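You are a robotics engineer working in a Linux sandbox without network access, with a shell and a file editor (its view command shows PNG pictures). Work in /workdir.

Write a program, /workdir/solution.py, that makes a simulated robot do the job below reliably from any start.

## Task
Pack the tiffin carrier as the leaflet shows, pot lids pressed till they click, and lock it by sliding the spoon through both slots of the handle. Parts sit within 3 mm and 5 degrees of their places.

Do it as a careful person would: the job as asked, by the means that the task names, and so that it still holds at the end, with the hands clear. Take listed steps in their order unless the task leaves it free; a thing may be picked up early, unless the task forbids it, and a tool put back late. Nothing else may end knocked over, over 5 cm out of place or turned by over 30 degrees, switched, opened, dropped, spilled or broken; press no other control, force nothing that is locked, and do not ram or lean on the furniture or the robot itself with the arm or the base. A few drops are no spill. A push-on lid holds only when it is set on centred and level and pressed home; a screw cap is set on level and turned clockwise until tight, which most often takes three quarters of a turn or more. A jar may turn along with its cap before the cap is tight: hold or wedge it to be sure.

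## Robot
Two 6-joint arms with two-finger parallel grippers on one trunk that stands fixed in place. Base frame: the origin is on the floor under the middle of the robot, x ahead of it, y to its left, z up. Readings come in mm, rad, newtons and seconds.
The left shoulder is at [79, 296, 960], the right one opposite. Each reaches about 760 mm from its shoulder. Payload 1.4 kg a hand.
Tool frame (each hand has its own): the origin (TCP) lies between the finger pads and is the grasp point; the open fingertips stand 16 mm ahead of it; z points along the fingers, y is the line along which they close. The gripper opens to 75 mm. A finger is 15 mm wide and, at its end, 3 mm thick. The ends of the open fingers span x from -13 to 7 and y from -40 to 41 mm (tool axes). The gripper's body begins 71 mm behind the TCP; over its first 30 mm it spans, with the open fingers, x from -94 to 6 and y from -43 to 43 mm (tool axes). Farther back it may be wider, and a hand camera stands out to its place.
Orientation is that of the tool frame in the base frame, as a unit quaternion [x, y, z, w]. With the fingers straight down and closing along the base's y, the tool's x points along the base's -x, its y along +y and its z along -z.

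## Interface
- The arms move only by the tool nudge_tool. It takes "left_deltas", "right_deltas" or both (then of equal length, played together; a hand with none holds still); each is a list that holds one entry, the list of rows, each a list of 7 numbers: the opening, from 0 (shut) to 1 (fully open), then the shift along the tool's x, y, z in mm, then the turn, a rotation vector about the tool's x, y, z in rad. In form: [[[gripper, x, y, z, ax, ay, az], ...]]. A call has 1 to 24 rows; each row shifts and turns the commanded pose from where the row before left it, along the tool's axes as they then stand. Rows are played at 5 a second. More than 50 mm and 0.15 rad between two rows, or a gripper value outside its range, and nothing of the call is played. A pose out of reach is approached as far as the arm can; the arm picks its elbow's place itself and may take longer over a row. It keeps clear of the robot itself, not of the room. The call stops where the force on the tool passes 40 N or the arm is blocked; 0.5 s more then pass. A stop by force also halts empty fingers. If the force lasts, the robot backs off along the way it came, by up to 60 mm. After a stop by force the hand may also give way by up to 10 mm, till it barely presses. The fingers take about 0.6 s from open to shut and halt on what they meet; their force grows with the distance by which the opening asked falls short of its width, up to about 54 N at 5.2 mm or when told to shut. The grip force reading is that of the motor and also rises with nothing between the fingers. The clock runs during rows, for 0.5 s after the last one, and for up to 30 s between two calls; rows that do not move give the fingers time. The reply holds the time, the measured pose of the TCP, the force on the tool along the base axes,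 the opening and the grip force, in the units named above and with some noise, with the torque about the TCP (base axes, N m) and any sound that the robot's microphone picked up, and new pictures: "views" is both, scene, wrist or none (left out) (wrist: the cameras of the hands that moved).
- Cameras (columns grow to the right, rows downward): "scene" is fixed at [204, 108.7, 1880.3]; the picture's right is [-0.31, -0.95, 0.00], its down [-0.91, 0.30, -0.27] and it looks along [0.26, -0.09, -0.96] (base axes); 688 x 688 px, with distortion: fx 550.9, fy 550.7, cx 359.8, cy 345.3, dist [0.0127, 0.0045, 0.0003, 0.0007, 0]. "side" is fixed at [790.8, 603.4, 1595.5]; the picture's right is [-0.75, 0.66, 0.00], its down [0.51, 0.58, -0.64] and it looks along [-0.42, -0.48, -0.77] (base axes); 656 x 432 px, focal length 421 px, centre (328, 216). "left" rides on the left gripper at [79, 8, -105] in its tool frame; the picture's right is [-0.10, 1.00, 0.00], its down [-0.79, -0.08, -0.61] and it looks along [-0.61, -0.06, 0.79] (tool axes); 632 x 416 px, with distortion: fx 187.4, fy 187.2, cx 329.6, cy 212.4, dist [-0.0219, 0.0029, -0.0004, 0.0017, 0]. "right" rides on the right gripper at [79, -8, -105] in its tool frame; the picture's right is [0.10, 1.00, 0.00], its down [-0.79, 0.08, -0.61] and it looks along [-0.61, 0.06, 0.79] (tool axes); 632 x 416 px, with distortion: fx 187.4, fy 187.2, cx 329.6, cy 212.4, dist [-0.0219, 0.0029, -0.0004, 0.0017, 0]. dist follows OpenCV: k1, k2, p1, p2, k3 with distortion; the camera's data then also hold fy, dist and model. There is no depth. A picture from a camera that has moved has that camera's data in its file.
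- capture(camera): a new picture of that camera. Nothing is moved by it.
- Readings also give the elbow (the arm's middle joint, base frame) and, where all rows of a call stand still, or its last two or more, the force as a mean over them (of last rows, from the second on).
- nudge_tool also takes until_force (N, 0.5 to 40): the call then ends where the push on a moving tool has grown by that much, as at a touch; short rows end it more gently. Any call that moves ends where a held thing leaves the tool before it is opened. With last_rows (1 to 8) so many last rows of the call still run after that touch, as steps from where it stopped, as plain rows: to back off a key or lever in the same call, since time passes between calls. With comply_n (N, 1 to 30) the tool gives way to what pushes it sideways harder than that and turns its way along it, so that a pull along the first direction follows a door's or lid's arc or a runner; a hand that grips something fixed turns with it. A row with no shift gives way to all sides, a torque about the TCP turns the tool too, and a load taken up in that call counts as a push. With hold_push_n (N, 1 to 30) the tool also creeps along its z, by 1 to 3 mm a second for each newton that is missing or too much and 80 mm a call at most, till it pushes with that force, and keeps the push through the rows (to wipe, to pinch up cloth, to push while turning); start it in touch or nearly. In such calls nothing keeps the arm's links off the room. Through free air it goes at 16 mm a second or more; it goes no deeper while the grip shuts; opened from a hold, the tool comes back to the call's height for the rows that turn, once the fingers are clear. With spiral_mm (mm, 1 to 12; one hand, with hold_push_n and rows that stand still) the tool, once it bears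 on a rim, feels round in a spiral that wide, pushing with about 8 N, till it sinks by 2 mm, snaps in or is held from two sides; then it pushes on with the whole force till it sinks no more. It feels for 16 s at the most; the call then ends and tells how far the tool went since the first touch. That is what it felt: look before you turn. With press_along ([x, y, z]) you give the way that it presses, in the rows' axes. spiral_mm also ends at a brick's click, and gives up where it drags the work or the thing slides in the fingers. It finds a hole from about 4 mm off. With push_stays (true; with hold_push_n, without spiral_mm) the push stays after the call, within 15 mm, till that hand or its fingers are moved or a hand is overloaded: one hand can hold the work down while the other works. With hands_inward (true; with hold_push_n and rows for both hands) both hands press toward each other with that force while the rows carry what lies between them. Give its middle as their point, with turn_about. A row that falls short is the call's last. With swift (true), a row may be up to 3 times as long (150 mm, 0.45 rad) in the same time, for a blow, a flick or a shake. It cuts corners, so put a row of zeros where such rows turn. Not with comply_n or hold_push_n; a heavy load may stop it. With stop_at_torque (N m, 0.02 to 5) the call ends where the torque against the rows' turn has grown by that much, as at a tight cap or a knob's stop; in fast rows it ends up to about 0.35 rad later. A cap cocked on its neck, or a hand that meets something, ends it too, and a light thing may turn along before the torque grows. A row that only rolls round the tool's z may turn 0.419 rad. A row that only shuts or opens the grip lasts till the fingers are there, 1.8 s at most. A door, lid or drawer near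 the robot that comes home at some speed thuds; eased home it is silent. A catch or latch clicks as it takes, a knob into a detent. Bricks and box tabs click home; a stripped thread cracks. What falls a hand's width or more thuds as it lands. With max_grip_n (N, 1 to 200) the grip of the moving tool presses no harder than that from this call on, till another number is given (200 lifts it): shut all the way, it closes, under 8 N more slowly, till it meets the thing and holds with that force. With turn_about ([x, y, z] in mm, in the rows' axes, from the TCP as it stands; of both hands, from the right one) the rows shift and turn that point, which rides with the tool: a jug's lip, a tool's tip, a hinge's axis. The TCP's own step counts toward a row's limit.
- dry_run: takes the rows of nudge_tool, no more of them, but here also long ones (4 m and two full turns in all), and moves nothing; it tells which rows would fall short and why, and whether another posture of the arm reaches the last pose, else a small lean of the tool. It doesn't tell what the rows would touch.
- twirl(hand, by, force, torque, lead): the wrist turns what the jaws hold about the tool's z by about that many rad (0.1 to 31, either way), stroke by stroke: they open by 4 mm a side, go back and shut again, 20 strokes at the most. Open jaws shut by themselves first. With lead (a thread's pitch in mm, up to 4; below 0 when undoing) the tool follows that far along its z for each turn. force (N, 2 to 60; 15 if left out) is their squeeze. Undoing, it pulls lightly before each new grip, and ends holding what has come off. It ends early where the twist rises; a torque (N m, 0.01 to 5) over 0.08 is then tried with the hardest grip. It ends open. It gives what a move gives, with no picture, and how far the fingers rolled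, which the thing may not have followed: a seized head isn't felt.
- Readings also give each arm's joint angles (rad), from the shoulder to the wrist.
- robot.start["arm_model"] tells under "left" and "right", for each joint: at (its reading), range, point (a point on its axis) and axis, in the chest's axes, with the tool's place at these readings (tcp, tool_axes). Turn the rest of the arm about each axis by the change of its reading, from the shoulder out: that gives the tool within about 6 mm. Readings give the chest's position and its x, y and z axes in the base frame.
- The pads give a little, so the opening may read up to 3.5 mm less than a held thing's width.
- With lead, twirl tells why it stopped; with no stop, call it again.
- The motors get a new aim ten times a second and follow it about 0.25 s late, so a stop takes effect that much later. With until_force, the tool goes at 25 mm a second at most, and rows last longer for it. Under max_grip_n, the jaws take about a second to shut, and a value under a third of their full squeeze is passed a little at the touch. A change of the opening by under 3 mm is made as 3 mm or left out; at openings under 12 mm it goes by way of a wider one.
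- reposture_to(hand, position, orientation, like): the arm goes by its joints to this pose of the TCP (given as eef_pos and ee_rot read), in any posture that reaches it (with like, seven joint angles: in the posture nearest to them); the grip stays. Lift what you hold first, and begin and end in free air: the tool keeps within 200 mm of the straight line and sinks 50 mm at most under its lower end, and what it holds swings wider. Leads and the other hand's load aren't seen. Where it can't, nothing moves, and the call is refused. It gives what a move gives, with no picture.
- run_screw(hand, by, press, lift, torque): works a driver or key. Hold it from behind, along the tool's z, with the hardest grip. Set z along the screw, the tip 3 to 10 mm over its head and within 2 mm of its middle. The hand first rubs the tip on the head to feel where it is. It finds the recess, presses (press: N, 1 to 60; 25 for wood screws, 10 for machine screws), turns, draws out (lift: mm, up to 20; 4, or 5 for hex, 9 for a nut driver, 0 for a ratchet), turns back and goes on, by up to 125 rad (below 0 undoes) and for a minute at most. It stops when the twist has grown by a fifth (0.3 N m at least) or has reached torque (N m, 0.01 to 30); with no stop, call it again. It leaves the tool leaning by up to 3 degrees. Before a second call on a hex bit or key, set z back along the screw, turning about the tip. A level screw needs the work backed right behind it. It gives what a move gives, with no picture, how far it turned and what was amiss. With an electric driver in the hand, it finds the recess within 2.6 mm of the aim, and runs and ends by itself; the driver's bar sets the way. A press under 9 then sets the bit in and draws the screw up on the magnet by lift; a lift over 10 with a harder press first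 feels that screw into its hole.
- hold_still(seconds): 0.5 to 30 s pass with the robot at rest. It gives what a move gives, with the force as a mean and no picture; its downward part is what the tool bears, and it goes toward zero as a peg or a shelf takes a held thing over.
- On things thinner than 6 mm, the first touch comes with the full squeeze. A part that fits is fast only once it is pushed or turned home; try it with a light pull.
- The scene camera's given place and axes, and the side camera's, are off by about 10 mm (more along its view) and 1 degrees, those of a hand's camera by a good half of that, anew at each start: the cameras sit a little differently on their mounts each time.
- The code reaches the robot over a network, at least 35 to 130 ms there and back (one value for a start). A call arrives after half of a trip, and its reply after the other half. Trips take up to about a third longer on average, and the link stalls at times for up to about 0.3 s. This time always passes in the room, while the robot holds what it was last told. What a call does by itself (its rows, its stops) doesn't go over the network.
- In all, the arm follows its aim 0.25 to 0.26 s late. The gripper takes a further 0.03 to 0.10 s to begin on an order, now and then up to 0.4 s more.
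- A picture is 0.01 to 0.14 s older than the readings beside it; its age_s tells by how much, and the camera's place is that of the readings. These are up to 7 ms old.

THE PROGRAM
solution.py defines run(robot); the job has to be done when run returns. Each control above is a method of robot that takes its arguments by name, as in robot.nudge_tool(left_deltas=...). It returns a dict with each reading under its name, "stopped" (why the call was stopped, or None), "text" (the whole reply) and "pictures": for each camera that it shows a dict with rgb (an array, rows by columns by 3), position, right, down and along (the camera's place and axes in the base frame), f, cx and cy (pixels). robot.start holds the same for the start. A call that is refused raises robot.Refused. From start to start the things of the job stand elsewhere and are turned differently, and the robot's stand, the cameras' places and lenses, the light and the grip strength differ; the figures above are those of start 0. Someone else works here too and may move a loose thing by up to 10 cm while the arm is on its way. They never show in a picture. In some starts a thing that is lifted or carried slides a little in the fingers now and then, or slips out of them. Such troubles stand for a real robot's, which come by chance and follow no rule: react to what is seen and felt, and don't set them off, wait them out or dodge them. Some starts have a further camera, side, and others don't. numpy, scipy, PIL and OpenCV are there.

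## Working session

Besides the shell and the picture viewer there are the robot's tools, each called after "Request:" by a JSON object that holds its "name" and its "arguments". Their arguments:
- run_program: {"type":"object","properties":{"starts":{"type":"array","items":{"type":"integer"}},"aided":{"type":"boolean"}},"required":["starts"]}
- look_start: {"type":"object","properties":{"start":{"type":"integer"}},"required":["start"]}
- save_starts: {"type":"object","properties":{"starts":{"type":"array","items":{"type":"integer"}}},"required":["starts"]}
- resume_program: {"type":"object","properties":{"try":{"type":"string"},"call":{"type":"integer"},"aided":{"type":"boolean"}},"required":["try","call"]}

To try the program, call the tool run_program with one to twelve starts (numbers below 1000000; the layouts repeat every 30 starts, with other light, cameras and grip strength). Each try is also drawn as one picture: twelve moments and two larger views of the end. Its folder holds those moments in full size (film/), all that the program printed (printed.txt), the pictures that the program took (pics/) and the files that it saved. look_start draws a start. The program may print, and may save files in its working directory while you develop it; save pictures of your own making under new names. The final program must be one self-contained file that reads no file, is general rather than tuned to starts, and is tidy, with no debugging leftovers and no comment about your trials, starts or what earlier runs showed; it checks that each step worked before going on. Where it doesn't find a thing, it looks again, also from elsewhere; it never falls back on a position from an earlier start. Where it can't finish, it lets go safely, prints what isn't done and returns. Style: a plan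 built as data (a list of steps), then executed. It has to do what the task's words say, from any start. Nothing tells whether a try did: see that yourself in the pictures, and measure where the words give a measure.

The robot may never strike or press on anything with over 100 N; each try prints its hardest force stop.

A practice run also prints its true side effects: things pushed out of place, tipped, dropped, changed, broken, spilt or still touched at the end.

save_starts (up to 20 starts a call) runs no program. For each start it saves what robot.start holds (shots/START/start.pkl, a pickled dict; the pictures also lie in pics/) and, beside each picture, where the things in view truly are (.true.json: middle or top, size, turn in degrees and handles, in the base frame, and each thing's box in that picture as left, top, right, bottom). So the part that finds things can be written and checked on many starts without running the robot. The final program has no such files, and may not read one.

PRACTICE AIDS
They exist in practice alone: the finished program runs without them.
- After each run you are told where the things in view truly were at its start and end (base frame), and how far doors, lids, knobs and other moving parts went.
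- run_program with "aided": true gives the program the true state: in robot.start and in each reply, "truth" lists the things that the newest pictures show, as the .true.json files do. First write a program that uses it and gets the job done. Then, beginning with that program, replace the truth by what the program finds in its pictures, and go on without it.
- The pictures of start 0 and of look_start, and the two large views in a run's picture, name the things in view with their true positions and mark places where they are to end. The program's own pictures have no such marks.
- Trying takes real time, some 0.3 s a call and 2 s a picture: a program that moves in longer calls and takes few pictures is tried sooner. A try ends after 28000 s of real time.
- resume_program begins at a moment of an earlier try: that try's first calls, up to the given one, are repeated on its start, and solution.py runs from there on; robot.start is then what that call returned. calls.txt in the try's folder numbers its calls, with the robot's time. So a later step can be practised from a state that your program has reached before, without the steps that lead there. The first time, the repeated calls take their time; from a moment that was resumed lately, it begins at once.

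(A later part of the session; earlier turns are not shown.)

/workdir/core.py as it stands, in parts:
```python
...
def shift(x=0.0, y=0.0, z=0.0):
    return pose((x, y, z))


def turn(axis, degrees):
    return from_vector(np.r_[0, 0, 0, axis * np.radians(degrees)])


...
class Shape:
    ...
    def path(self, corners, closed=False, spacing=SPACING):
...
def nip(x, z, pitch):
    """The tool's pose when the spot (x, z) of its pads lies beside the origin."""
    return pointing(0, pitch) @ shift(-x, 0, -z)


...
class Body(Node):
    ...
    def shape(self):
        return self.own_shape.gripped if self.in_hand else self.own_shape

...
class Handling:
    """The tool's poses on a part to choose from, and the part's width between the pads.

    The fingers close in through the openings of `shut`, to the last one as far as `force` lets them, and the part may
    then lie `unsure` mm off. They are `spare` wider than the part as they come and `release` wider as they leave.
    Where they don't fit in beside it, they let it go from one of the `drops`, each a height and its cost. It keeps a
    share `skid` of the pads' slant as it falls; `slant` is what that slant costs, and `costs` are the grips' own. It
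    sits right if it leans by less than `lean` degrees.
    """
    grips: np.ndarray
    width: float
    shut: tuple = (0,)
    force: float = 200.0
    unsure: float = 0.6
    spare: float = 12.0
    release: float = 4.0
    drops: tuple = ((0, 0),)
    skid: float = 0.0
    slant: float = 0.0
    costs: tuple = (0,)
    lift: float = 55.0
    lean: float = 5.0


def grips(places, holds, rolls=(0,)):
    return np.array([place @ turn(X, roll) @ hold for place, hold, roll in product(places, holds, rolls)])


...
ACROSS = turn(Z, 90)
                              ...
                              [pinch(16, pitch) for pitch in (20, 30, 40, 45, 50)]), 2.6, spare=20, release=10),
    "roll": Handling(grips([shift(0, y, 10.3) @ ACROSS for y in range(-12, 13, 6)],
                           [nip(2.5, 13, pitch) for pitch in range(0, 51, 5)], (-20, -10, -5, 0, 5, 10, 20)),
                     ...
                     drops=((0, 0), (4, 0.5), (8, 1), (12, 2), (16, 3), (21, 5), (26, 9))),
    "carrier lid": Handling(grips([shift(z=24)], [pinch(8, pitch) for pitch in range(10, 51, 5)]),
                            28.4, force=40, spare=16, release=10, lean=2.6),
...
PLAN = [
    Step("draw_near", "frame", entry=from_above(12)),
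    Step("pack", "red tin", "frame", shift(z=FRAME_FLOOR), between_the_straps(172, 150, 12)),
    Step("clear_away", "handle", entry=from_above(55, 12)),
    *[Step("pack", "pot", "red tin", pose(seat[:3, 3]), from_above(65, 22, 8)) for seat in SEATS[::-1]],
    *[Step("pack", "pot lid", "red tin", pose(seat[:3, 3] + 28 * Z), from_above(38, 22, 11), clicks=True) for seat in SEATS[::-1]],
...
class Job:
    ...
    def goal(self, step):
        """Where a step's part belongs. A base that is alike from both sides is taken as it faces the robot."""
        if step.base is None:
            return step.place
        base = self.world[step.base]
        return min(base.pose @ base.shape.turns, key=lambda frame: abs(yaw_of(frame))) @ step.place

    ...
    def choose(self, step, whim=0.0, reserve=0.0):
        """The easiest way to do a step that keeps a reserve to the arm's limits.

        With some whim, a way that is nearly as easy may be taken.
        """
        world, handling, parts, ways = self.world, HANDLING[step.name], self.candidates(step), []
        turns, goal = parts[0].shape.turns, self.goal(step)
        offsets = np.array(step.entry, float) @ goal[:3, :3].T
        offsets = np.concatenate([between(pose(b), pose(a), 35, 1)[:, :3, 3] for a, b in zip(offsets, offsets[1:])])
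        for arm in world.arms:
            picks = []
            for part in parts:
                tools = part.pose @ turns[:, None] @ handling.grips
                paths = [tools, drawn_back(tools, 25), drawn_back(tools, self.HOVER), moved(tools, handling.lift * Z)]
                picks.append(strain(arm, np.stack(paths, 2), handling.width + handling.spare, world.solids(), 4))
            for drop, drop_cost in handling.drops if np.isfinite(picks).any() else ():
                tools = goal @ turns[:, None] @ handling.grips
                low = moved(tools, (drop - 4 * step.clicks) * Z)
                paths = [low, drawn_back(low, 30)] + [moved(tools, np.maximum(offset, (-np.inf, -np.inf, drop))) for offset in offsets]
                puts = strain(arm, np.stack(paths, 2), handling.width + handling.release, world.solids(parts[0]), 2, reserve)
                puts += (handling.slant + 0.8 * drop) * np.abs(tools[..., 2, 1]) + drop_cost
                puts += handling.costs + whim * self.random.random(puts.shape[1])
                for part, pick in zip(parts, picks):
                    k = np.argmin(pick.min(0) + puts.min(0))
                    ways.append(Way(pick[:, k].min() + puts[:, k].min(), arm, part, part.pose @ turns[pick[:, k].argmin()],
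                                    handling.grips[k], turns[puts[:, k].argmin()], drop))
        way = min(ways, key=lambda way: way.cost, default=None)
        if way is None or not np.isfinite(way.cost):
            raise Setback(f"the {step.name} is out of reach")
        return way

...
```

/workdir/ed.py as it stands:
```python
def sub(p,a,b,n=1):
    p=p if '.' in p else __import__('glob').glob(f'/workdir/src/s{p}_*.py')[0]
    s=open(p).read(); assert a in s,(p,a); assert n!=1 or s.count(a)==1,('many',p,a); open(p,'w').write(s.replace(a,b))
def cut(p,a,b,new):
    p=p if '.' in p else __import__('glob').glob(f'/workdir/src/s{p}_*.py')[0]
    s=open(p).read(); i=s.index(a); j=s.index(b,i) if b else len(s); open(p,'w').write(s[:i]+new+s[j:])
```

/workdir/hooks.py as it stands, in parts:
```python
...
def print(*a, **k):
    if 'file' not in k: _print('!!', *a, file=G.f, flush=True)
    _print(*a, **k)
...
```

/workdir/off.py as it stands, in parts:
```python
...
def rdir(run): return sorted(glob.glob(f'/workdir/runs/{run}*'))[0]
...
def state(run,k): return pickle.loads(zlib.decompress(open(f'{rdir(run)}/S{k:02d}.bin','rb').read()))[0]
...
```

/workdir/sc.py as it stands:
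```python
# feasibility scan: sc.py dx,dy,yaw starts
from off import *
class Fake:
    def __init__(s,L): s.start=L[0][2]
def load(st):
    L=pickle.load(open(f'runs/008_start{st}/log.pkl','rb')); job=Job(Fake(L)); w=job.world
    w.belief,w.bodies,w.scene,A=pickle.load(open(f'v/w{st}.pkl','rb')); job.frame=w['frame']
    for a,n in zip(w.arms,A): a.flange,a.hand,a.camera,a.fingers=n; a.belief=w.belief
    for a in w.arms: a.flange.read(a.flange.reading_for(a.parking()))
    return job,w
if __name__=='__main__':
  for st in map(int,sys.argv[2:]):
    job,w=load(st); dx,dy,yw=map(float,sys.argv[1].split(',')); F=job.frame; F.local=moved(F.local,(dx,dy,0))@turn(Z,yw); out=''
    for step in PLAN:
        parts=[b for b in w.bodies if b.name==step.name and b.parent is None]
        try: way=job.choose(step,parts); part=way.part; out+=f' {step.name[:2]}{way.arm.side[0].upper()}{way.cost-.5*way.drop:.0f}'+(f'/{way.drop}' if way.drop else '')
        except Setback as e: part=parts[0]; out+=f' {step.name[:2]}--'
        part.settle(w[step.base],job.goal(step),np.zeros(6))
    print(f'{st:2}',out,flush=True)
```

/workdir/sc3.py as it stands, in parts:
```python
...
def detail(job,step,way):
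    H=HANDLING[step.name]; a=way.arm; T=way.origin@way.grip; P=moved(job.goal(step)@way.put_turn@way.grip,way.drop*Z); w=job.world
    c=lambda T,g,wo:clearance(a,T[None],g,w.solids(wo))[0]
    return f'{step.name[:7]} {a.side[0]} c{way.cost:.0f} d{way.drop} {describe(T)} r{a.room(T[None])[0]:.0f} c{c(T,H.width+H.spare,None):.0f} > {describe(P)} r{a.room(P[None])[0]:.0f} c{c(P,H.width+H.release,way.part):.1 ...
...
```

```bash
cd /workdir && cat src/s2*.py && cat cs.py sc3.py rt.py ry.py gr.py
```

```text
# ---------------------------------------------------------------- the parts
# Each part's origin is the middle of its underside; y runs from strap to strap.

HALF_TURNS, ANY_TURN = headings(180), headings(10)
ROUND = dict(turns=headings(5), shown=(1, 1, 1, 1, 1, 0))
ALONG_Y = turn(X, -90)
TIN_RADIUS, TIN_BORE, TIN_HEIGHT, TIN_FLOOR, TIN_PITCH = 66.0, 62.9, 56.0, 3.4, 50.0
FRAME_FLOOR, STRAP_INSIDE, STRAP_OUTSIDE, STRAP_TOP = 3.7, 67.8, 70.6, 210.7
TIN_BAND = ring(TIN_RADIUS, 23, 24)
SEATS = [turn(Z, angle) @ shift(34.0, 0, TIN_FLOOR) for angle in (0, 120, 240)]


def frame_shape():
    shape = Shape(60, headings(4, 180), HALF_TURNS)
    shape.circle(shift(z=6.5), 65.2)
    shape.circle(shift(z=6.5), 62.7)
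    shape.tube(0, TIN_BORE, 0, FRAME_FLOOR)
    shape.tube(TIN_BORE, 65.2, 0, 6.5)
    for side in HALF_TURNS:
        for y in STRAP_INSIDE, STRAP_OUTSIDE:
            half = np.array([[13, y, 10], [13, y, 199], [8, y, STRAP_TOP]])
            shape.path(carry(side, np.r_[half, half[::-1] * [-1, 1, 1]]))
            shape.rectangle(side @ shift(0, y, 183.1) @ ALONG_Y, 7, 3.3)
        shape.box((-13, STRAP_INSIDE, 0), (13, STRAP_OUTSIDE, 200), side)
        shape.box((-9, STRAP_INSIDE, 200), (9, STRAP_OUTSIDE, STRAP_TOP), side)
    shape.paint("steel", np.r_[ring(8, FRAME_FLOOR), ring(52, FRAME_FLOOR)], ring(76, 4))
    return shape


def tin_shape(colour):
    shape = Shape(60, headings(6, 180), STILL if colour == "red" else HALF_TURNS, slack=0.5)
    for radius, z in (TIN_RADIUS, TIN_HEIGHT), (TIN_BORE, TIN_HEIGHT), (TIN_RADIUS, 34.3), (TIN_RADIUS, 12.3):
        shape.circle(shift(z=z), radius)
    shape.plain = len(shape.points)
    shape.rod((0, 0, 12), (0, 0, 54), TIN_RADIUS)
    shape.tube(TIN_BORE, TIN_RADIUS, 6, TIN_HEIGHT)
    shape.tube(0, 61, 0, TIN_FLOOR)
    shape.tube(58, 62, TIN_FLOOR, 7)
    for side in HALF_TURNS:
        for x, y, z in (17.4, 75.8, 50), (15, 73.3, 50), (17.4, 75.8, 40.2):
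            shape.path(carry(side, [(-x, 65, z), (-x, y, z), (x, y, z), (x, 65, z)]), spacing=1.8)
        shape.box((-17.5, 73.2, 40), (17.5, 76, 50), side)
        shape.box((-17.5, 65, 40), (-15, 76, 50), side)
        shape.box((15, 65, 40), (17.5, 76, 50), side)
    if colour == "red":
        for seat in SEATS:
            shape.circle(seat @ shift(z=4.4), 22.2)
    if colour == "yellow":
        for x in -51, -17, 17, 51:
            shape.box((x - 1.2, -28, TIN_FLOOR), (x + 1.2, 28, 10))
    shape.paint("steel", ring(64.5, TIN_HEIGHT), ring(73, TIN_HEIGHT))
    return shape


def pot_shape():
    shape = Shape(18, slack=0.2, **ROUND)
    shape.circle(shift(z=35), 19.7)
    shape.circle(shift(z=35), 18)
    shape.rod((0, 0, 3), (0, 0, 34), 19.8)
    shape.tube(18.2, 20, 0, 35)
    shape.tube(0, 18.2, 0, 29.4)
    shape.paint("chutney", ring(9, 29.5), ring(27, 29.5))
    return shape


def pot_lid_shape():
    shape = Shape(20, slack=0.15, **ROUND)
    shape.circle(shift(z=11.5), 22.4)
    shape.circle(shift(z=0.1), 22.7)
    shape.tube(0, 22.7, 0, 11)
    shape.paint("blue", ring(15, 11), ring(30, 8))
    return shape


def divider_shape():
    shape = Shape(30, headings(5, 90), headings(90), slack=0.2)
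    for angle in 45, -45:
        blade = turn(Z, angle)
        shape.rectangle(blade @ shift(z=36), 59.5, 1.2)
        shape.box((-60, -1.3, 0), (60, 1.3, 36), blade)
        for x in -59.5, 59.5:
            shape.path(carry(blade, [(x, 0, 1), (x, 0, 35)]))
    return shape


def laddoo_shape(colour):
    shape = Shape(16, turns=ANY_TURN, shown=(1, 1, 1, 0, 0, 0), slack=0.3)
    shape.globes.append((17.1 * Z, 18.75))
    shape.tube(0, 0.3, 17.3, 17.3, padding=18.3)
    shape.paint(colour, ring(10, 32.5), ring(26, 17.1))
    return shape


def roll_shape(width=1.0):
    """A roll, squashed to a part of its width."""
    shape = Shape(9, headings(10, 180), HALF_TURNS, shown=(1, 1, 1, 1, 0, 1), slack=0.15)
    shape.rod((0, -32, 10.3), (0, 32, 10.3), 10.35)
    for side, (y, radius) in product((-1, 1), ((34.3, 10.25), (36.6, 5.45))):
        shape.circle(shift(0, side * y, 10.3) @ ALONG_Y, radius)
    shape.tube(0, 10.3 * width - 1, -32.8, 32.8, shift(z=10.3) @ ALONG_Y, padding=1)
    shape.paint("white", [(0, y, 20.8) for y in range(-28, 29, 7)], ring(1, 10.3) * [19, 50, 1])
    shape.scale[0], shape.gripped = width, roll_shape(0.92) if width == 1 else shape
    return shape


def lid_shape():
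    shape = Shape(50, np.r_[STILL, headings(30) @ shift(z=21) @ turn(X, 21)], **ROUND)
    shape.circle(shift(z=8.3), TIN_RADIUS)
    shape.plain = len(shape.points)
    shape.circle(shift(z=24), 14.2)
    shape.tube(0, TIN_RADIUS, 5.5, 8)
    shape.tube(0, 61, 0, 5.5)
    shape.tube(0, 30, 8, 12.5)
    shape.tube(0, 14.2, 8, 24)
    shape.paint("steel", ring(45, 8), ring(76, 8))
    return shape


def handle_shape():
    shape = Shape(15, headings(6, 180), HALF_TURNS)
    shape.rod((0, -37, 70.3), (0, 37, 70.3), 8.85)
    shape.tube(0, 8.5, -38, 38, shift(z=70.3) @ ALONG_Y)
    for side in HALF_TURNS:
        shape.circle(side @ shift(0, 38, 70.3) @ ALONG_Y, 8.85)
        shape.rectangle(side @ shift(0, 69.3, 42.8), 17.3, 5.6)
        shape.rectangle(side @ shift(0, 74.8, 13.7) @ ALONG_Y, 8.1, 4.2)
        for x, y in product((-17.3, 17.3), (63.7, 74.9)):
            shape.path(carry(side, [(x, y, 1), (x, y, 42)]))
        shape.box((-17.3, 63.7, 0), (17.3, 74.9, 42.8), side)
        shape.box((-2.5, 38, 68), (2.5, 66, 73), side)
        shape.box((-2.5, 64, 43), (2.5, 71, 70), side)
    shape.paint("black", [(0, y, 78.8) for y in range(-32, 33, 8)], ring(1, 70.3) * [19, 58, 1])
    return shape


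def spoon_shape(rest):
    """Its origin lies under the middle of the shank, with the bowl toward -y."""
    shape = Shape(10, headings(3) @ rest)
    half = np.array([[5, -61, 2.5], [5, 101.5, 2.5], [0.5, 113.5, 2.5]])
    shape.path(np.r_[half, half[::-1] * [-1, 1, 1]])
    shape.circle(shift(0, -88.2, 4), 25.5, stretch=17 / 25.5)
    shape.box((-5.1, -64, 0), (5.1, 104, 2.5))
    shape.box((-2, 104, 0), (2, 113, 2.5))
    for y in -80, -96:
        shape.tube(0, 16, -4, 3.5, shift(y=y))
    shape.paint("steel", [(0, y, 3.6) for y in range(-100, 100, 8)], ring(1, 2.5) * [25, 130, 1])
    return shape


def leaflet_shape():
    shape = Shape(0, headings(2, 60))
    sheet = shift(z=5) @ turn(Y, -60) @ shift(150.5)
    shape.rectangle(sheet, 150.5, 210.5, spacing=7)
    shape.box((-150.5, -210.5, -3), (150.5, 210.5, 0), sheet)
    shape.paint("white", carry(sheet, list(product((-147, -140), range(-200, 201, 50), [0]))))
    return shape


# ---------------------------------------------------------------- the gripper, in its tool frame

# Cuts through a finger: z, x of its back edge, its thickness. Its front edge is straight.
FINGER = np.array([[16, -3, 2.8], [14, -5, 3.1], [8, -11.7, 4.2], [0, -19.8, 5.5], [-10, -28.1, 7.2],
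                   [-22, -38, 12], [-34, -51, 17], [-44, -68, 21], [-52, -94, 24.1], [-63, -94, 24.1]])
FINGER_FRONT = 7.0
PALM = np.array(list(product((-94, 8), (-46, 46), (-62, -88))), float)
MOTOR = np.array(list(product((-70, -15), (-29, 29), (-88, -130))), float)
CAMERA_BALLS = np.array([(x, 0, -120, 7) for x in range(-10, 81, 10)] + [(90, 0, -113, 27)], float)
EXTREMITIES = np.r_[CAMERA_BALLS[-1:], [(-84, -35, -75, 14), (-84, 35, -75, 14), (0, 0, 0, 25)]]


def finger_cuts(gap):
    """The corners of the cuts through both fingers, as (finger, cut, corner, xyz)."""
    cuts = np.array([list(product((back, FINGER_FRONT), (gap / 2, gap / 2 + thickness), [z]))
                     for z, back, thickness in FINGER])
    return np.array([cuts, cuts * [1, -1, 1]])


@lru_cache
def gripper_balls(gap):
    """Points with radii that cover the fingers, the palm, the motor and the camera, with a margin far from the tips."""
    balls = []
    for z in np.r_[16:-28:-4, -28:-64:-7]:
        back, thickness = (np.interp(-z, -FINGER[:, 0], FINGER[:, column]) for column in (1, 2))
        x = FINGER_FRONT - 0.35 * thickness
        while True:
            radius = np.interp(x, (back, FINGER_FRONT), (min(thickness, 8), thickness)) / 2
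            balls += [(max(x, back + 0.7 * radius), side * (gap / 2 + radius), z, radius) for side in (-1, 1)]
            if x < back + 0.7 * radius:
                break
            x -= radius + 2
    width = max(46, gap / 2 + 24)
    balls += list(product(np.linspace(-83, -3, 7), np.linspace(11 - width, width - 11, 6), [-75], [14]))
    balls += list(product((-91, 5), (3 - width, width - 3), (-64, -75, -85), [6]))
    balls += list(product(range(-89, 4, 9), (5 - width, width - 5), [-61], [5]))
    balls += [(-84, 0, -96, 16)] + [(-44, 0, z, 30) for z in range(-100, -201, -20)]
    balls = np.r_[np.array(balls, float), CAMERA_BALLS]
    balls[:, 3] += np.interp(-balls[:, 2], (30, 60), (0, 2.5))
    return balls


def gripper_shape(gap, side):
    """The edges of the fingers that their own camera sees. The two grippers mirror each other."""
    shape = Shape()
    front = np.c_[np.full(8, 6.9), FINGER[1:9, 2] + 0.15, FINGER[1:9, 0]]
    back = np.c_[FINGER[1:6, 1], (10.4 - FINGER[1:6, 0]) / 22.5, FINGER[1:6, 0]]
    edges = [(sign, edge) for sign in (1, -1) for edge in [front] + [back] * (gap > 40)]
    edges.append((1, np.array([[7.5, 5, -60.9], [7.5, 20, -60.9]])))
    if gap > 60:
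        edges += [(1, np.array([[3, 24.15, -61.1], [-14, 24.15, -61.1]])),
                  (-1, np.array([[7.8, -8, -62.9], [7.8, -33, -62.9]])),
                  (-1, np.array([[4.6, -35.1, -64], [4.6, -35.1, -69]]))]
    for sign, edge in edges:
        shape.path((edge + [0, gap / 2, 0]) * [1, -sign * side, 1], spacing=2)
    return shape


def pinch(depth, pitch):
    """The tool's pose when its pads reach that deep below a level edge along x, centred on the origin."""
    cos, sin = np.cos(np.radians(pitch)), np.sin(np.radians(pitch))
    front = FINGER[0, 0] - (depth + min(sin, 0) * 10) / cos
    span = (26.8 - 0.92 * front) / (cos + 0.92 * sin)
    return pointing(0, pitch) @ shift(span / 2 * cos - FINGER_FRONT, 0, -front - span / 2 * sin)


def nip(x, z, pitch):
    """The tool's pose when the spot (x, z) of its pads lies beside the origin."""
    return pointing(0, pitch) @ shift(-x, 0, -z)


# cs.py run:step ... : the ways of all later steps
from sc3 import *
for a in sys.argv[1:]:
    run,k=a.split(':'); job=state(run,int(k)); w=job.world; ch=Job.choose; out=[]; t=time.time()
    def c(j,step,whim=0,reserve=0):
        try: way=ch(j,step,0,0)
        except Setback: out.append(f'{step.name[:2]}--'); raise
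        if step.name.split()[-1] in('laddoo','roll','spoon','divider') or way.cost>10: out.append(detail(j,step,way).split('>')[1].join([f'{step.name[:2]} {way.arm.side[0]}{way.cost:.0f}/{way.drop}','']))
        return way
    Job.choose=c; job.rehearse(PLAN[int(k)-1] if int(k)!=3 else PLAN[2],w[PLAN[int(k)-1].name].local); Job.choose=ch
    print(a,v(six(job.frame.pose)),'%.0fs'%(time.time()-t)); print('  '+' | '.join(out))
# offline: rehearsal and dry plan with routes on saved worlds
from sc import *
import time
G.f=sys.stdout; print=core._print
def detail(job,step,way):
    H=HANDLING[step.name]; a=way.arm; T=way.origin@way.grip; P=moved(job.goal(step)@way.put_turn@way.grip,way.drop*Z); w=job.world
    c=lambda T,g,wo:clearance(a,T[None],g,w.solids(wo))[0]
    return f'{step.name[:7]} {a.side[0]} c{way.cost:.0f} d{way.drop} {describe(T)} r{a.room(T[None])[0]:.0f} c{c(T,H.width+H.spare,None):.0f} > {describe(P)} r{a.room(P[None])[0]:.0f} c{c(P,H.width+H.release,way.part):.1f}'
def jump(arm,T): arm.flange.read(arm.flange.reading_for(T))
def trav(w,arm,T):
    try: r=route(arm,T,w.solids(arm.load)); s=str([round(float(c)) for _,c in r])
    except Setback as e: s='NOWAY'
    jump(arm,T); return s
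def move(job,step,whim):
    w=job.world; job.way=way=job.choose(step); arm,part=way.arm,way.part; H=HANDLING[step.name]; txt=detail(job,step,way)
    for a in w.arms:
        if a is not arm: txt+=' park'*(trav(w,a,a.parking())=='NOWAY')
    part.local=job.homes[part]=way.origin; T=part.pose@way.grip; r1=trav(w,arm,drawn_back(T,55)); jump(arm,T); part.settle(arm.hand,part.pose,np.zeros(6)); arm.load=part; arm.gap=H.width; jump(arm,moved(T,H.lift*Z))
    r2=trav(w,arm,job.holding_at(way,step,step.entry[0])); P=job.holding_at(way,step,(0,0,0))
    part.settle(step.base and w[step.base],job.goal(step)@way.put_turn,np.zeros(6)); arm.load=None; arm.gap=H.width+H.release; jump(arm,drawn_back(P,30))
    if VERB or way.cost-.5*way.drop>14 or 'NOWAY' in r1+r2 or 'park' in txt or step.base is None: print('  ',txt,r1,r2)
Job.move=move; VERB=os.environ.get('V')
if __name__=="__main__":
  for st in map(int,sys.argv[1:]):
    job,w=load(st); job.first_places={job.frame:job.frame.pose}; job.homes={}; print('START',st,v(job.frame.pose[:2,3],0))
    for step in PLAN:
        try: getattr(job,step.action)(step,0)
        except Setback as e: print('  ',e); p=job.candidates(step)[0]; p.settle(w[step.base],job.goal(step),np.zeros(6)); job.packed.append(p)
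# rt.py run step look : state of the job at a step, with the world as it was after a look
from off import *
G.f=sys.stdout; print=core._print
def at(run,n):
    d=rdir(run); z,data,truth=pickle.load(open(f'{d}/L{n:03d}.pkl','rb')); w,arm=pickle.loads(zlib.decompress(z)); p=Picture(data); p.pose=(arm.camera if arm else w.scene).pose; p.block_out(arm.hulls() if arm else [])
    core.DUMP=0; w.sight(p,arm); return w,arm
def why(w,arm,T,gap,without=None,load=None):
    own=gripper_balls(gap); 
    if load is not None: own=np.r_[own,load]
    P=np.r_[carry(T,own[:,:3]),arm.linkage.balls(T[None])[0,:,:3]]; r=np.r_[own[:,3],arm.linkage.balls(T[None])[0,:,3]]; out=[((P[:,2]-r-759).min(),'table',carry(inverse(T),P[(P[:,2]-r).argmin()]))]
    for b in w.bodies:
        if not b.rides_on(without):
            d=np.min([s.distance(P) for s in b.solids()],0)-r; out.append((d.min(),b.name,carry(inverse(T),P[d.argmin()])))
    return ' | '.join(f'{n} {d:.1f} {v(p,0)}' for d,n,p in sorted(out,key=lambda o:o[0])[:2])
def loadballs(arm): return arm.load and np.concatenate([s.placed(arm.load.local).balls() for s in arm.load.shape.solids])
from rt import *
import re
A=[]
for d in sorted(sum((glob.glob(f'runs/{r}*') for r in sys.argv[1:]),[])):
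    run=d[5:]; L=open(d+'/log.txt').read()
    if not os.path.exists(d+'/S20.bin'): continue
    job=state(run,20); w=job.world; g,y=square(w['green tin']),square(w['yellow tin'])
    t=L[L.index('STEP 17'):L.index('STEP 20') if 'STEP 20' in L else None]; n=int(re.findall(r'LOOK (\d+)',t)[-1])
    # gauge: green tin, from all truths in that stretch
    tr=[pickle.load(open(f'{d}/L{int(k):03d}.pkl','rb'))[2] for k in re.findall(r'LOOK (\d+)',t)]
    tr=[x for x in tr if x and any(q['name']=='green tin' for q in x)]
    if not tr: continue
    gt=[q for q in tr[-1] if q['name']=='green tin'][0]; rolls=[q for q in tr[-1] if q['name']=='pitha roll']
    yt=[q for q in tr[-1] if q['name']=='yellow tin']
    dyaw=(gt['yaw']-90-yaw_of(g)+90)%180-90; M=pose(gt['centre'])@turn(Z,dyaw)@pose(-carry(g,[0,0,28]))
    Y=M@y; out=''
    for x in 34,0,-34:
        if not rolls: break
        p=min((carry(inverse(Y),q['centre']) for q in rolls),key=lambda p:np.hypot(p[0]-x,p[1])); e=p-[x,0,13.7]
        b=min((b for b in w.bodies if b.name=='roll'),key=lambda b:np.linalg.norm(carry(inverse(y),b.pose[:3,3])[:2]-[x,0])); q=carry(inverse(y),b.pose[:3,3])-[x,0,0]
        out+=f' | {v(e[:2])} est {v(q[:2])}'
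        if np.abs(e[:2]).max()<6: A.append(np.r_[x,e[:2],q[:2]])
    print(run,'y-g',v(six(inverse(g)@y)),'yt' if yt else '',out)
A=np.array(A); print(A[:,1:].mean(0),A[:,1:].std(0),(A[:,1:3]-A[:,3:]).std(0))
for x in 34,0,-34: print(x,A[A[:,0]==x,1:].mean(0),A[A[:,0]==x,1:].std(0))
import re,glob,sys
kind=sys.argv[1]
for f in sorted(glob.glob('runs/0*/log.txt')):
    name='';out=[];L=open(f).read().split('\n'); prev=None; way=''
    for i,l in enumerate(L):
        m=re.match(r'STEP \d+ (.*) call',l)
        if m: name=m.group(1)
        if l.startswith(' WAY'): way=re.search(r'pick h\S+ (p\S+ r\S+)',l); way=way.group(1).replace(' ','') if way else ''
        m=re.match(r'\s+c(\d+) (\w)(\d+) t([\d.]+) .* g([\d.]+)/(\d+)(.*)',l)
        if m and kind in name:
            g=float(m.group(5))
            if 'max_grip' in l and prev and g<prev[0]-3:
                n=re.search(r"max_grip_n': ([\d.]+)",l).group(1)
                nxt=[re.search(r' g([\d.]+/\d+)',x).group(1) for x in L[i+1:i+40] if re.match(r'\s+c\d+ ',x)][:1]
                out.append(f"{m.group(2)}{prev[0]:.0f}>{g}/{m.group(6)}{'S' if 'STOP' in l else ''}(n{float(n):g},{float(m.group(4))-prev[1]:.1f}s,{way})")
            prev=(g,float(m.group(4)))
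    if out: print(f.split('/')[1],' '.join(out))
```

```bash
cd /workdir && export OMP_NUM_THREADS=1 && ls runs | tr '\n' ' ' && echo && python3 gr.py roll | tail -32 | cut -c1-260; cat ed.py; cat build.sh
```

```text
003_start3 004_start0 005_start2 006_start2 007_start2 008_start0 008_start1 008_start13 008_start16 008_start18 008_start22 008_start25 008_start29 008_start3 008_start4 008_start5 008_start8 009_start2 010_start2 011_start5 012_start5 013_start2 013_start5 014_start2 015_start2 016_start2 017_start2 018_start0 018_start13 018_start2 018_start5 018_start7 018_start9 019_start0 020_start0 020_start1 020_start13 020_start14 020_start18 020_start2 020_start22 020_start3 020_start4 020_start5 020_start7 020_start9 021_start0 022_start0 023_start0 024_start0 024_start13 024_start2 024_start22 024_start3 024_start9 025_start13 025_start2 025_start22 026_start30 026_start31 026_start32 026_start33 026_start34 026_start35 026_start37 026_start39 026_start43 026_start52 028_start32 028_start33 028_start34 028_start38 028_start46 028_start55 028_start59 029_start55 029_start60 029_start61 029_start63 029_start65 029_start68 029_start73 029_start78 029_start82 029_start89 030_start103 030_start112 030_start61 030_start63 030_start90 030_start91 030_start92 030_start93 030_start94 030_start95 030_start98 030_start99 031_start37 031_start43 031_start92 031_start93 032_start35 032_start37 032_start92 032_start93 033_start35 033_start92 034_start120 034_start121 034_start122 034_start123 034_start133 034_start142 034_start145 035_start120 035_start123 035_start35 035_start37 035_start92 035_start93 
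026_start31 r32>17.7/7S(n3,2.1s,p40r10) r32>19.4/3(n3,2.0s,p40r10) r32>17.7/2S(n3,2.0s,p40r-0) r32>17.7/7S(n3,2.2s,p40r-10) r32>19.9/2(n3,1.8s,p40r-10)
026_start33 r42>32.2/0(n200,0.9s,p30r-20) r32>19.9/3(n3,2.8s,p30r-20) r32>19.6/2(n3,2.0s,p40r-10) r32>19.9/2(n3,2.0s,p40r-10) r32>17.9/5S(n3,1.9s,p40r-10) r32>20.2/2(n3,1.7s,p40r-20) r32>19.9/2(n3,1.8s,p40r-20)
026_start35 r32>17.9/6S(n3,2.1s,p40r10) r32>19.6/3(n3,2.3s,p40r10) r32>13.2/12S(n3,2.1s,p40r-0) r32>16.8/0(n3,1.8s,p20r-10) r32>18.8/0(n3,1.8s,p30r0) r32>16.8/0(n3,2.0s,p30r0) r32>16.8/1(n3,2.0s,p30r-10) r32>16.8/0(n3,1.8s,p30r-10) r32>16.8/1(n3,1.8s,p30r-10)
026_start37 r42>31.7/0(n200,2.1s,p40r10) r32>13.3/7S(n3,2.2s,p40r10) r32>16.6/0(n3,1.9s,p40r10) r32>18.7/14S(n3,2.0s,p40r10) r32>19.5/3(n3,2.1s,p40r10) r32>17.7/0S(n3,2.2s,p40r-10) r32>18.7/0(n3,1.9s,p40r-10) r32>16.6/1(n3,1.9s,p40r-10)
026_start43 r32>18.4/0S(n3,2.2s,p30r-0) r32>17.2/0(n3,1.7s,p30r-0) r32>16.6/1(n3,2.0s,p30r-0) r32>16.6/0(n3,2.0s,p30r0) r32>19.6/3(n3,1.9s,p30r-10) r32>18.6/5(n3,1.8s,p40r-10)
026_start52 r42>32.6/0(n200,1.2s,p40r-0) r33>17.6/5(n3,2.2s,p40r-0) r32>19.5/3(n3,2.0s,p40r-10) r32>18.6/4(n3,2.1s,p40r-10)
028_start32 r32>19.2/3(n200,1.3s,p30r10) r32>18.0/4S(n200,1.2s,p30r-0) r32>18.7/4(n200,1.6s,p20r-10)
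028_start33 r42>31.9/0(n200,1.2s,p40r-0) r32>17.9/4S(n200,1.2s,p40r-0) r32>18.5/4S(n200,1.3s,p40r-10) r32>17.6/8S(n200,1.8s,p40r-20)
028_start34 r32>18.9/3(n200,1.4s,p20r10) r32>18.2/4(n200,1.7s,p20r0) r32>18.9/4(n200,1.3s,p20r-10)
028_start46 r32>19.0/2(n200,1.4s,p30r10) r32>18.2/4S(n200,1.4s,p30r-0) r32>18.2/5S(n200,1.3s,p30r-10)
029_start55 r32>19.0/3(n200,1.1s,p40r-10) r32>18.1/5S(n200,1.6s,p30r-10) r32>18.8/4(n200,1.2s,p40r10)
029_start63 r42>31.8/0(n200,1.0s,p40r-20) r32>18.6/6S(n200,1.2s,p40r-20) r32>19.2/3(n200,1.2s,p40r-10) r32>18.0/5(n200,1.5s,p30r-10)
029_start65 r32>18.0/6S(n200,1.6s,p30r-10) r32>18.0/4(n200,1.4s,p40r-0) r32>17.7/6S(n200,1.0s,p40r10)
029_start68 r43>31.7/0(n200,0.9s,p20r-20) r32>17.4/9S(n200,1.4s,p20r-20) r32>17.8/7S(n200,1.0s,p20r-20) r32>18.0/6(n200,1.3s,p-0r10)
029_start73 r32>19.2/4(n200,1.5s,p40r-10) r32>19.0/4(n200,1.3s,p30r-10) r32>18.5/5S(n200,1.2s,p40r10)
029_start78 r32>18.9/3(n200,1.3s,p20r-10) r32>17.8/5(n200,1.4s,p20r0) r32>18.4/5S(n200,1.1s,p20r10)
029_start82 r42>32.4/0(n200,1.1s,p40r-10) r32>19.2/4(n200,1.4s,p40r-10) r32>18.0/6S(n200,1.3s,p30r-10) r32>17.6/5S(n200,1.1s,p40r10)
029_start89 r32>18.7/3S(n200,1.1s,p40r-10) r32>17.8/5(n200,1.4s,p40r-10) r32>17.8/4S(n200,0.9s,p40r-0)
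030_start103 r32>17.7/6S(n200,1.1s,p35r-10) r32>18.0/5(n200,1.6s,p35r-0) r32>18.0/6S(n200,1.2s,p35r10)
030_start63 r42>31.5/0(n200,1.3s,p40r-20) r32>19.2/4(n200,1.4s,p40r-20) r32>18.9/4(n200,1.9s,p40r-10) r32>18.0/4S(n200,1.4s,p45r0)
030_start90 r41>32.5/0(n200,1.2s,p40r-10) r32>19.0/3(n200,1.4s,p40r-10) r32>17.7/5(n200,1.6s,p40r-0) r32>18.2/5S(n200,1.2s,p40r10)
030_start92 r32>18.6/0S(n200,1.5s,p25r-10) r32>19.2/3(n200,1.5s,p30r-10) r32>18.9/3S(n200,1.3s,p35r0) r32>18.9/0(n200,1.4s,p35r-0) r32>19.5/4(n200,1.3s,p15r-10) r32>18.3/0(n200,1.5s,p15r0) r32>18.3/0(n200,1.4s,p25r-0) r32>18.3/0(n200,1.4s,p25r0) r32>18.3/0(n20
030_start93 r42>31.7/0(n200,1.3s,p40r-20) r32>18.4/0S(n200,1.4s,p40r-20) r32>18.4/1(n200,1.3s,p40r-20) r32>18.7/0(n200,1.4s,p35r-20) r32>18.7/0(n200,1.4s,p40r-10) r32>18.7/0(n200,1.3s,p40r-10) r32>17.6/5S(n200,1.3s,p45r-0)
030_start95 r32>18.2/5S(n200,1.4s,p30r-10) r32>18.7/3(n200,1.8s,p30r-0) r32>18.4/4S(n200,1.3s,p30r10)
030_start98 r42>31.6/0(n200,1.3s,p35r-10) r32>19.0/3(n200,1.5s,p40r-10) r32>18.7/3S(n200,1.3s,p35r-0) r32>18.4/5S(n200,1.4s,p35r10)
034_start120 r41>31.6/0(n200,1.0s,p40r-10) r32>25.7/0(n200,1.0s,p40r-10) r26>19.2/2(n1.5,1.6s,p40r-10) r32>25.2/0(n200,0.8s,p40r0) r25>19.6/1(n1.5,1.2s,p40r0) r32>25.5/0(n200,1.0s,p35r0) r26>19.0/2(n1.5,1.2s,p35r0)
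034_start121 r32>25.7/0(n200,0.8s,p40r-5) r26>19.2/2(n1.5,1.2s,p40r-5) r32>25.2/0(n200,1.0s,p35r-0) r25>18.7/3(n1.5,1.3s,p35r-0) r32>25.7/0(n200,1.0s,p30r-0) r26>20.0/1(n1.5,1.3s,p30r-0) r32>26.0/0(n200,1.0s,p30r-0) r26>19.5/2(n1.5,1.3s,p30r-0)
034_start122 r32>25.4/0(n200,1.1s,p30r-5) r25>19.1/3(n1.5,1.4s,p30r-5) r32>25.2/0(n200,1.1s,p30r0) r25>18.7/3(n1.5,1.0s,p30r0) r32>25.6/0(n200,1.1s,p15r-0) r26>19.1/2(n1.5,1.0s,p15r-0)
034_start123 r41>32.2/0(n200,1.0s,p45r-10) r32>25.2/0(n200,1.0s,p45r-10) r25>19.8/3S(n1.5,1.2s,p45r-10) r32>25.8/0(n200,1.0s,p45r-10) r26>19.5/3(n1.5,1.3s,p45r-10) r32>25.5/0(n200,0.9s,p45r-5) r26>19.5/0(n1.5,1.0s,p45r-5) r32>25.5/0(n200,1.2s,p45r-5) r26>18.5/
034_start133 r32>25.3/0(n200,0.9s,p40r-5) r25>19.7/2S(n1.5,1.3s,p40r-5) r32>25.8/0(n200,1.0s,p40r-0) r26>19.9/2(n1.5,1.0s,p40r-0) r32>25.9/0(n200,1.0s,p30r0) r26>19.3/2(n1.5,1.2s,p30r0)
034_start142 r41>32.0/0(n200,1.0s,p35r-0) r32>25.8/0(n200,0.9s,p35r-0) r26>19.4/2(n1.5,1.2s,p35r-0) r32>25.3/0(n200,0.8s,p30r-0) r25>18.9/3(n1.5,1.1s,p30r-0) r32>25.8/0(n200,1.0s,p25r0) r26>19.2/3(n1.5,0.9s,p25r0)
034_start145 r32>25.5/0(n200,0.8s,p40r-10) r26>19.9/2(n1.5,1.0s,p40r-10) r32>25.9/0(n200,0.8s,p40r-0) r26>19.2/2(n1.5,1.0s,p40r-0) r32>25.2/0(n200,1.0s,p35r-0) r25>18.5/3(n1.5,1.2s,p35r-0)
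def sub(p,a,b,n=1):
    p=p if '.' in p else __import__('glob').glob(f'/workdir/src/s{p}_*.py')[0]
    s=open(p).read(); assert a in s,(p,a); assert n!=1 or s.count(a)==1,('many',p,a); open(p,'w').write(s.replace(a,b))
def cut(p,a,b,new):
    p=p if '.' in p else __import__('glob').glob(f'/workdir/src/s{p}_*.py')[0]
    s=open(p).read(); i=s.index(a); j=s.index(b,i) if b else len(s); open(p,'w').write(s[:i]+new+s[j:])
#!/bin/bash
# core.py = the final program; with an argument, solution.py = core + dev hooks
cd /workdir
cat src/s[0-9]*.py | python3 -c "import sys; print(sys.stdin.read().rstrip())" > core.py
if [ "$1" = final ]; then cp core.py solution.py; elif [ -n "$1" ]; then cat core.py "$@" > solution.py; fi
```

```bash
cd /workdir && export OMP_NUM_THREADS=1 && cp -r src src_old10 && python3 - <<'E'
from ed import *
sub('9','''    Where they don't fit in beside it, they let it go from one of the `drops`, each a height and its cost. It keeps a
    share `skid` of the pads' slant as it falls; `slant` is what that slant costs, and `costs` are the grips' own. It
    sits right if it leans by less than `lean` degrees.
''','''    Where they don't fit in beside it, they let it go from one of the `drops`, each a height and its cost, and with
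    one of the `tilts` from which it rights itself. It keeps a share `skid` of the pads' slant as it falls; `slant` is
    what that slant costs, and `costs` are the grips' own. It sits right if it leans by less than `lean` degrees.
''')
sub('9','''    drops: tuple = ((0, 0),)
''','''    drops: tuple = ((0, 0),)
    tilts: tuple = (shift(),)
''')
cut('9','''    "roll": Handling(''','''    "carrier lid": Handling''','''    "roll": Handling(grips([shift(0, y, 10.3) @ ACROSS for y in range(-12, 13, 6)], [nip(2.5, 13, pitch) for pitch in range(0, 51, 5)]),
                     21, shut=(25.6, 19.55), force=1.5, spare=11, skid=0.8, slant=25,
                     drops=((0, 0), (4, 0.5), (8, 1), (12, 2), (16, 3), (21, 5), (26, 9)),
                     tilts=tuple(shift(z=10.3) @ turn(Y, angle) @ shift(z=-10.3) for angle in range(-10, 11, 5))),
''')
sub('9','''        turns, goal = parts[0].shape.turns, self.goal(step)
''','''        turns, goal = parts[0].shape.turns, self.goal(step)
        put_turns = (turns[:, None] @ handling.tilts).reshape(-1, 4, 4)
''')
sub('9','''                tools = goal @ turns[:, None] @ handling.grips
''','''                tools = goal @ put_turns[:, None] @ handling.grips
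''')
sub('9','handling.grips[k], turns[puts[:, k].argmin()], drop))','handling.grips[k], put_turns[puts[:, k].argmin()], drop))')
E
./build.sh; cat sc.py off.py | head -80; ls runs/034_start123/*.bin runs/026_start33/*.bin | tr '\n' ' '
```

```text
# feasibility scan: sc.py dx,dy,yaw starts
from off import *
class Fake:
    def __init__(s,L): s.start=L[0][2]
def load(st):
    L=pickle.load(open(f'runs/008_start{st}/log.pkl','rb')); job=Job(Fake(L)); w=job.world
    w.belief,w.bodies,w.scene,A=pickle.load(open(f'v/w{st}.pkl','rb')); job.frame=w['frame']
    for a,n in zip(w.arms,A): a.flange,a.hand,a.camera,a.fingers=n; a.belief=w.belief
    for a in w.arms: a.flange.read(a.flange.reading_for(a.parking()))
    return job,w
if __name__=='__main__':
  for st in map(int,sys.argv[2:]):
    job,w=load(st); dx,dy,yw=map(float,sys.argv[1].split(',')); F=job.frame; F.local=moved(F.local,(dx,dy,0))@turn(Z,yw); out=''
    for step in PLAN:
        parts=[b for b in w.bodies if b.name==step.name and b.parent is None]
        try: way=job.choose(step,parts); part=way.part; out+=f' {step.name[:2]}{way.arm.side[0].upper()}{way.cost-.5*way.drop:.0f}'+(f'/{way.drop}' if way.drop else '')
        except Setback as e: part=parts[0]; out+=f' {step.name[:2]}--'
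        part.settle(w[step.base],job.goal(step),np.zeros(6))
    print(f'{st:2}',out,flush=True)
# offline access to the dumps: from off import *
import sys,types,glob,io
core=types.ModuleType('core'); sys.modules['core']=core
exec(open('/workdir/core.py').read()+open('/workdir/hooks.py').read().replace("\nwrap(","\n0 and wrap("),core.__dict__)
from core import *
def grid(ims,cols):
    h=max(i.shape[0] for i in ims);w=max(i.shape[1] for i in ims); M=np.zeros((h*-(-len(ims)//cols),w*cols,3),np.uint8)
    for k,i in enumerate(ims): M[k//cols*h:k//cols*h+i.shape[0],k%cols*w:k%cols*w+i.shape[1]]=i
    return M
def save(im,n='v/m0.png'): cv2.imwrite(n,im[...,::-1])
def rdir(run): return sorted(glob.glob(f'/workdir/runs/{run}*'))[0]
def look(run,n,after=True):
    "world, arm, picture (with rgb), truth of look n"
    d=rdir(run); z,data,truth=pickle.load(open(f'{d}/L{n:03d}.pkl','rb')); w,arm=pickle.loads(zlib.decompress(z))
    p=Picture(data); p.rgb=np.asarray(data['rgb'])[...,:3]; p.pose=(arm.camera if arm else w.scene).pose; p.block_out(arm.hulls() if arm else [])
    if after:
        C,B,A=pickle.load(open(f'{d}/P{n:03d}.pkl','rb'))
        if arm: arm.hand.local=inverse(arm.flange.pose)@A[0]; arm.camera.local=inverse(A[0])@C; arm.fingers.own_shape=gripper_shape(arm.gap,arm.sign)
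        p.pose=C
        for b,(_,T,b.seen,b.support) in zip(w.bodies,B): b.parent=None; b.local=T
    return w,arm,p,truth
def overlay(w,arm,p,s=2,box=None,dots=True,label=''):
    x0,y0,x1,y1=box or (0,0,p.width,p.height)
    im=cv2.resize(np.ascontiguousarray(p.rgb[y0:y1,x0:x1]),None,fx=s,fy=s,interpolation=cv2.INTER_CUBIC)
    if dots:
        class C: pose=p.pose
        S=Sighting(w.belief,p,C,w.bodies,arm and arm.fingers); S.pick_edges()
        for b,(P,_) in S.edges.items():
            for u in (p.project(carry(b.pose,P))-[x0,y0]+.5)*s-.5: cv2.circle(im,(int(u[0]*16),int(u[1]*16)),10 if s<3 else 14,(0,255,0),-1,cv2.LINE_AA,4)
    if arm: im=np.ascontiguousarray(im[::-1,::-1])
    cv2.putText(im,str(label),(3,14),0,.5,(255,255,0)); return im
def state(run,k): return pickle.loads(zlib.decompress(open(f'{rdir(run)}/S{k:02d}.bin','rb').read()))[0]
def ortho(p,T,O,U,V,ru,rv,s=4,label=''):
    u,vv=np.meshgrid(np.arange(ru[0],ru[1],1/s),np.arange(rv[1],rv[0],-1/s))
    P=carry(T,(np.array(O,float)+u[...,None]*U+vv[...,None]*V).reshape(-1,3)).reshape(u.shape+(3,))
    im=cv2.remap(p.rgb,p.project(P).astype(np.float32),None,cv2.INTER_CUBIC); st=10
    for a in range(-(-ru[0]//st)*st,ru[1],st):
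        x=int(round((a-ru[0])*s))
        if a%20==0 or s>4: cv2.putText(im,str(a),(x+2,10),0,.33,(0,255,255))
        for b in range(-(-rv[0]//st)*st,rv[1],st):
            y=int(round((rv[1]-b)*s)); im[max(y-1,0):y+1,max(x-1,0):x+1]=(0,255,0)
    for b in range(-(-rv[0]//st)*st,rv[1],st): cv2.putText(im,str(b),(0,int((rv[1]-b)*s)-2),0,.33,(0,255,255))
    cv2.putText(im,str(label),(25,25),0,.4,(255,255,0)); return im
def square(b): return min(b.pose@HALF_TURNS,key=lambda f:abs(yaw_of(f)))
runs/026_start33/S00.bin runs/026_start33/S01.bin runs/026_start33/S02.bin runs/026_start33/S03.bin runs/026_start33/S04.bin runs/026_start33/S05.bin runs/026_start33/S06.bin runs/026_start33/S07.bin runs/026_start33/S08.bin runs/026_start33/S09.bin runs/026_start33/S10.bin runs/026_start33/S11.bin runs/026_start33/S12.bin runs/026_start33/S13.bin runs/026_start33/S14.bin runs/026_start33/S15.bin runs/026_start33/S16.bin runs/026_start33/S17.bin runs/026_start33/S18.bin runs/026_start33/S19.bin runs/034_start123/S00.bin runs/034_start123/S01.bin runs/034_start123/S02.bin runs/034_start123/S03.bin runs/034_start123/S04.bin runs/034_start123/S05.bin runs/034_start123/S06.bin runs/034_start123/S07.bin runs/034_start123/S08.bin runs/034_start123/S09.bin runs/034_start123/S10.bin runs/034_start123/S11.bin runs/034_start123/S12.bin runs/034_start123/S13.bin runs/034_start123/S14.bin runs/034_start123/S15.bin runs/034_start123/S16.bin runs/034_start123/S17.bin runs/034_start123/S18.bin runs/034_start123/S19.bin runs/034_start123/S20.bin runs/034_start123/S21.bin runs/034_start123/S22.bin runs/034_start123/S23.bin 
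```

```bash
cd /workdir && export OMP_NUM_THREADS=1 && cat > rw.py <<'E'
# rw.py run:step ... : the way chosen for a step on a saved state
from sc3 import *
for a in sys.argv[1:]:
    run,ks=a.split(':'); out=[]
    for k in map(int,ks.split(',')):
        if not os.path.exists(f'{rdir(run)}/S{k:02d}.bin'): continue
        job=state(run,k); t=time.time()
        try: way=job.choose(PLAN[k]); out.append(detail(job,PLAN[k],way)[5:]+' %.1fs'%(time.time()-t))
        except Setback as e: out.append(str(e))
    print(run); print('   '+'\n   '.join(out))
E
python3 rw.py 034_start120:17,18,19 034_start121:17,18,19 034_start122:17,18,19 034_start123:17,18,19 034_start133:17,18,19 034_start142:17,18,19 034_start145:17,18,19 030_start63:17,18,19 030_start98:17,18,19 030_start95:17,18,19 029_start89:17,18,19 029_start78:17,18,19 028_start34:17,18,19
```

```text
034_start120
   r c13 d8 h90 p40 r-0 r18 c6 > h74 p40 r-11 r17 c4.3 0.5s
   r c8 d8 h90 p40 r0 r15 c6 > h75 p40 r-1 r17 c4.2 1.0s
   r c10 d16 h90 p35 r0 r19 c6 > h75 p36 r-1 r15 c4.2 1.4s
034_start121
   r c11 d12 h-90 p40 r-0 r38 c6 > h67 p40 r-6 r23 c3.7 0.5s
   r c6 d8 h-90 p35 r-0 r43 c6 > h67 p35 r-1 r24 c5.4 0.6s
   r c7 d12 h-90 p30 r-0 r48 c6 > h67 p30 r-1 r22 c3.7 0.8s
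034_start122
   r c8 d8 h-90 p30 r0 r49 c6 > h90 p31 r-5 r21 c5.2 0.6s
   r c4 d8 h-90 p30 r0 r47 c6 > h90 p31 r0 r27 c6.2 0.9s
   r c6 d8 h-90 p15 r-0 r34 c6 > h90 p16 r0 r25 c3.2 1.1s
034_start123
   r c17 d12 h-90 p45 r-0 r23 c6 > h73 p45 r-11 r13 c4.1 0.2s
   r c10 d8 h-90 p45 r-0 r23 c6 > h73 p45 r-6 r19 c5.0 0.3s
   r c12 d16 h-90 p40 r-0 r26 c6 > h73 p40 r-1 r14 c2.7 0.4s
034_start133
   r c11 d8 h-91 p35 r0 r42 c6 > h68 p34 r-10 r22 c4.3 0.4s
   r c6 d8 h-91 p40 r-0 r38 c6 > h68 p39 r0 r26 c6.0 0.6s
   r c7 d12 h-92 p30 r0 r49 c6 > h68 p29 r0 r21 c3.5 0.7s
034_start142
   r c8 d16 h-90 p35 r-0 r26 c6 > h76 p34 r-1 r21 c3.8 1.3s
   r c4 d8 h-91 p30 r-0 r25 c6 > h77 p29 r-0 r31 c6.2 1.9s
   r c6 d12 h-91 p25 r0 r32 c6 > h77 p25 r-0 r28 c3.8 2.3s
034_start145
   r c12 d8 h-89 p40 r-0 r37 c6 > h75 p40 r-9 r22 c4.2 0.3s
   r c7 d8 h-89 p40 r-0 r37 c6 > h75 p40 r1 r20 c5.7 0.5s
   r c8 d16 h-89 p35 r-0 r42 c6 > h75 p35 r1 r23 c3.8 0.6s
030_start63
   r c37 d8 h-89 p45 r0 r22 c6 > h75 p45 r-11 r11 c-1.4 0.2s
   r c13 d8 h-89 p45 r0 r23 c6 > h75 p45 r-6 r15 c5.0 0.3s
   r c15 d16 h-89 p40 r0 r26 c6 > h75 p40 r-1 r11 c2.7 0.4s
030_start98
   r c10 d8 h-90 p35 r0 r24 c6 > h74 p34 r-6 r19 c3.7 0.5s
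   r c5 d8 h78 p35 r-0 r29 c6 > h74 p34 r-1 r26 c6.0 0.6s
   r c7 d12 h-90 p30 r-0 r28 c6 > h74 p30 r-1 r23 c3.6 0.7s
030_start95
   r c8 d8 h-90 p35 r-0 r40 c6 > h72 p34 r-5 r27 c3.7 0.6s
   r c4 d8 h-90 p30 r-0 r39 c6 > h72 p29 r0 r29 c6.2 0.8s
   r c6 d12 h-90 p25 r0 r45 c6 > h72 p24 r0 r30 c3.6 0.9s
029_start89
   r c14 d8 h-90 p40 r-0 r35 c6 > h75 p39 r-11 r15 c4.2 0.3s
   r c7 d8 h-90 p45 r-0 r32 c6 > h74 p45 r-0 r21 c5.9 0.4s
   r c10 d16 h-90 p40 r-0 r35 c6 > h74 p40 r-1 r24 c2.6 0.5s
029_start78
   r c6 d12 h-89 p25 r0 r50 c6 > h67 p24 r-0 r27 c3.6 0.8s
   r c4 d8 h-89 p20 r0 r49 c6 > h67 p19 r0 r35 c6.3 1.0s
   r c6 d12 h-89 p25 r-0 r53 c6 > h67 p24 r0 r45 c3.7 1.1s
028_start34
   r c7 d12 h-90 p30 r-0 r48 c6 > h68 p30 r-1 r24 c3.4 0.8s
   r c4 d8 h-90 p25 r0 r50 c6 > h67 p25 r-0 r37 c6.3 1.0s
   r c7 d16 h-90 p25 r0 r51 c6 > h67 p25 r-0 r40 c5.3 1.1s
```

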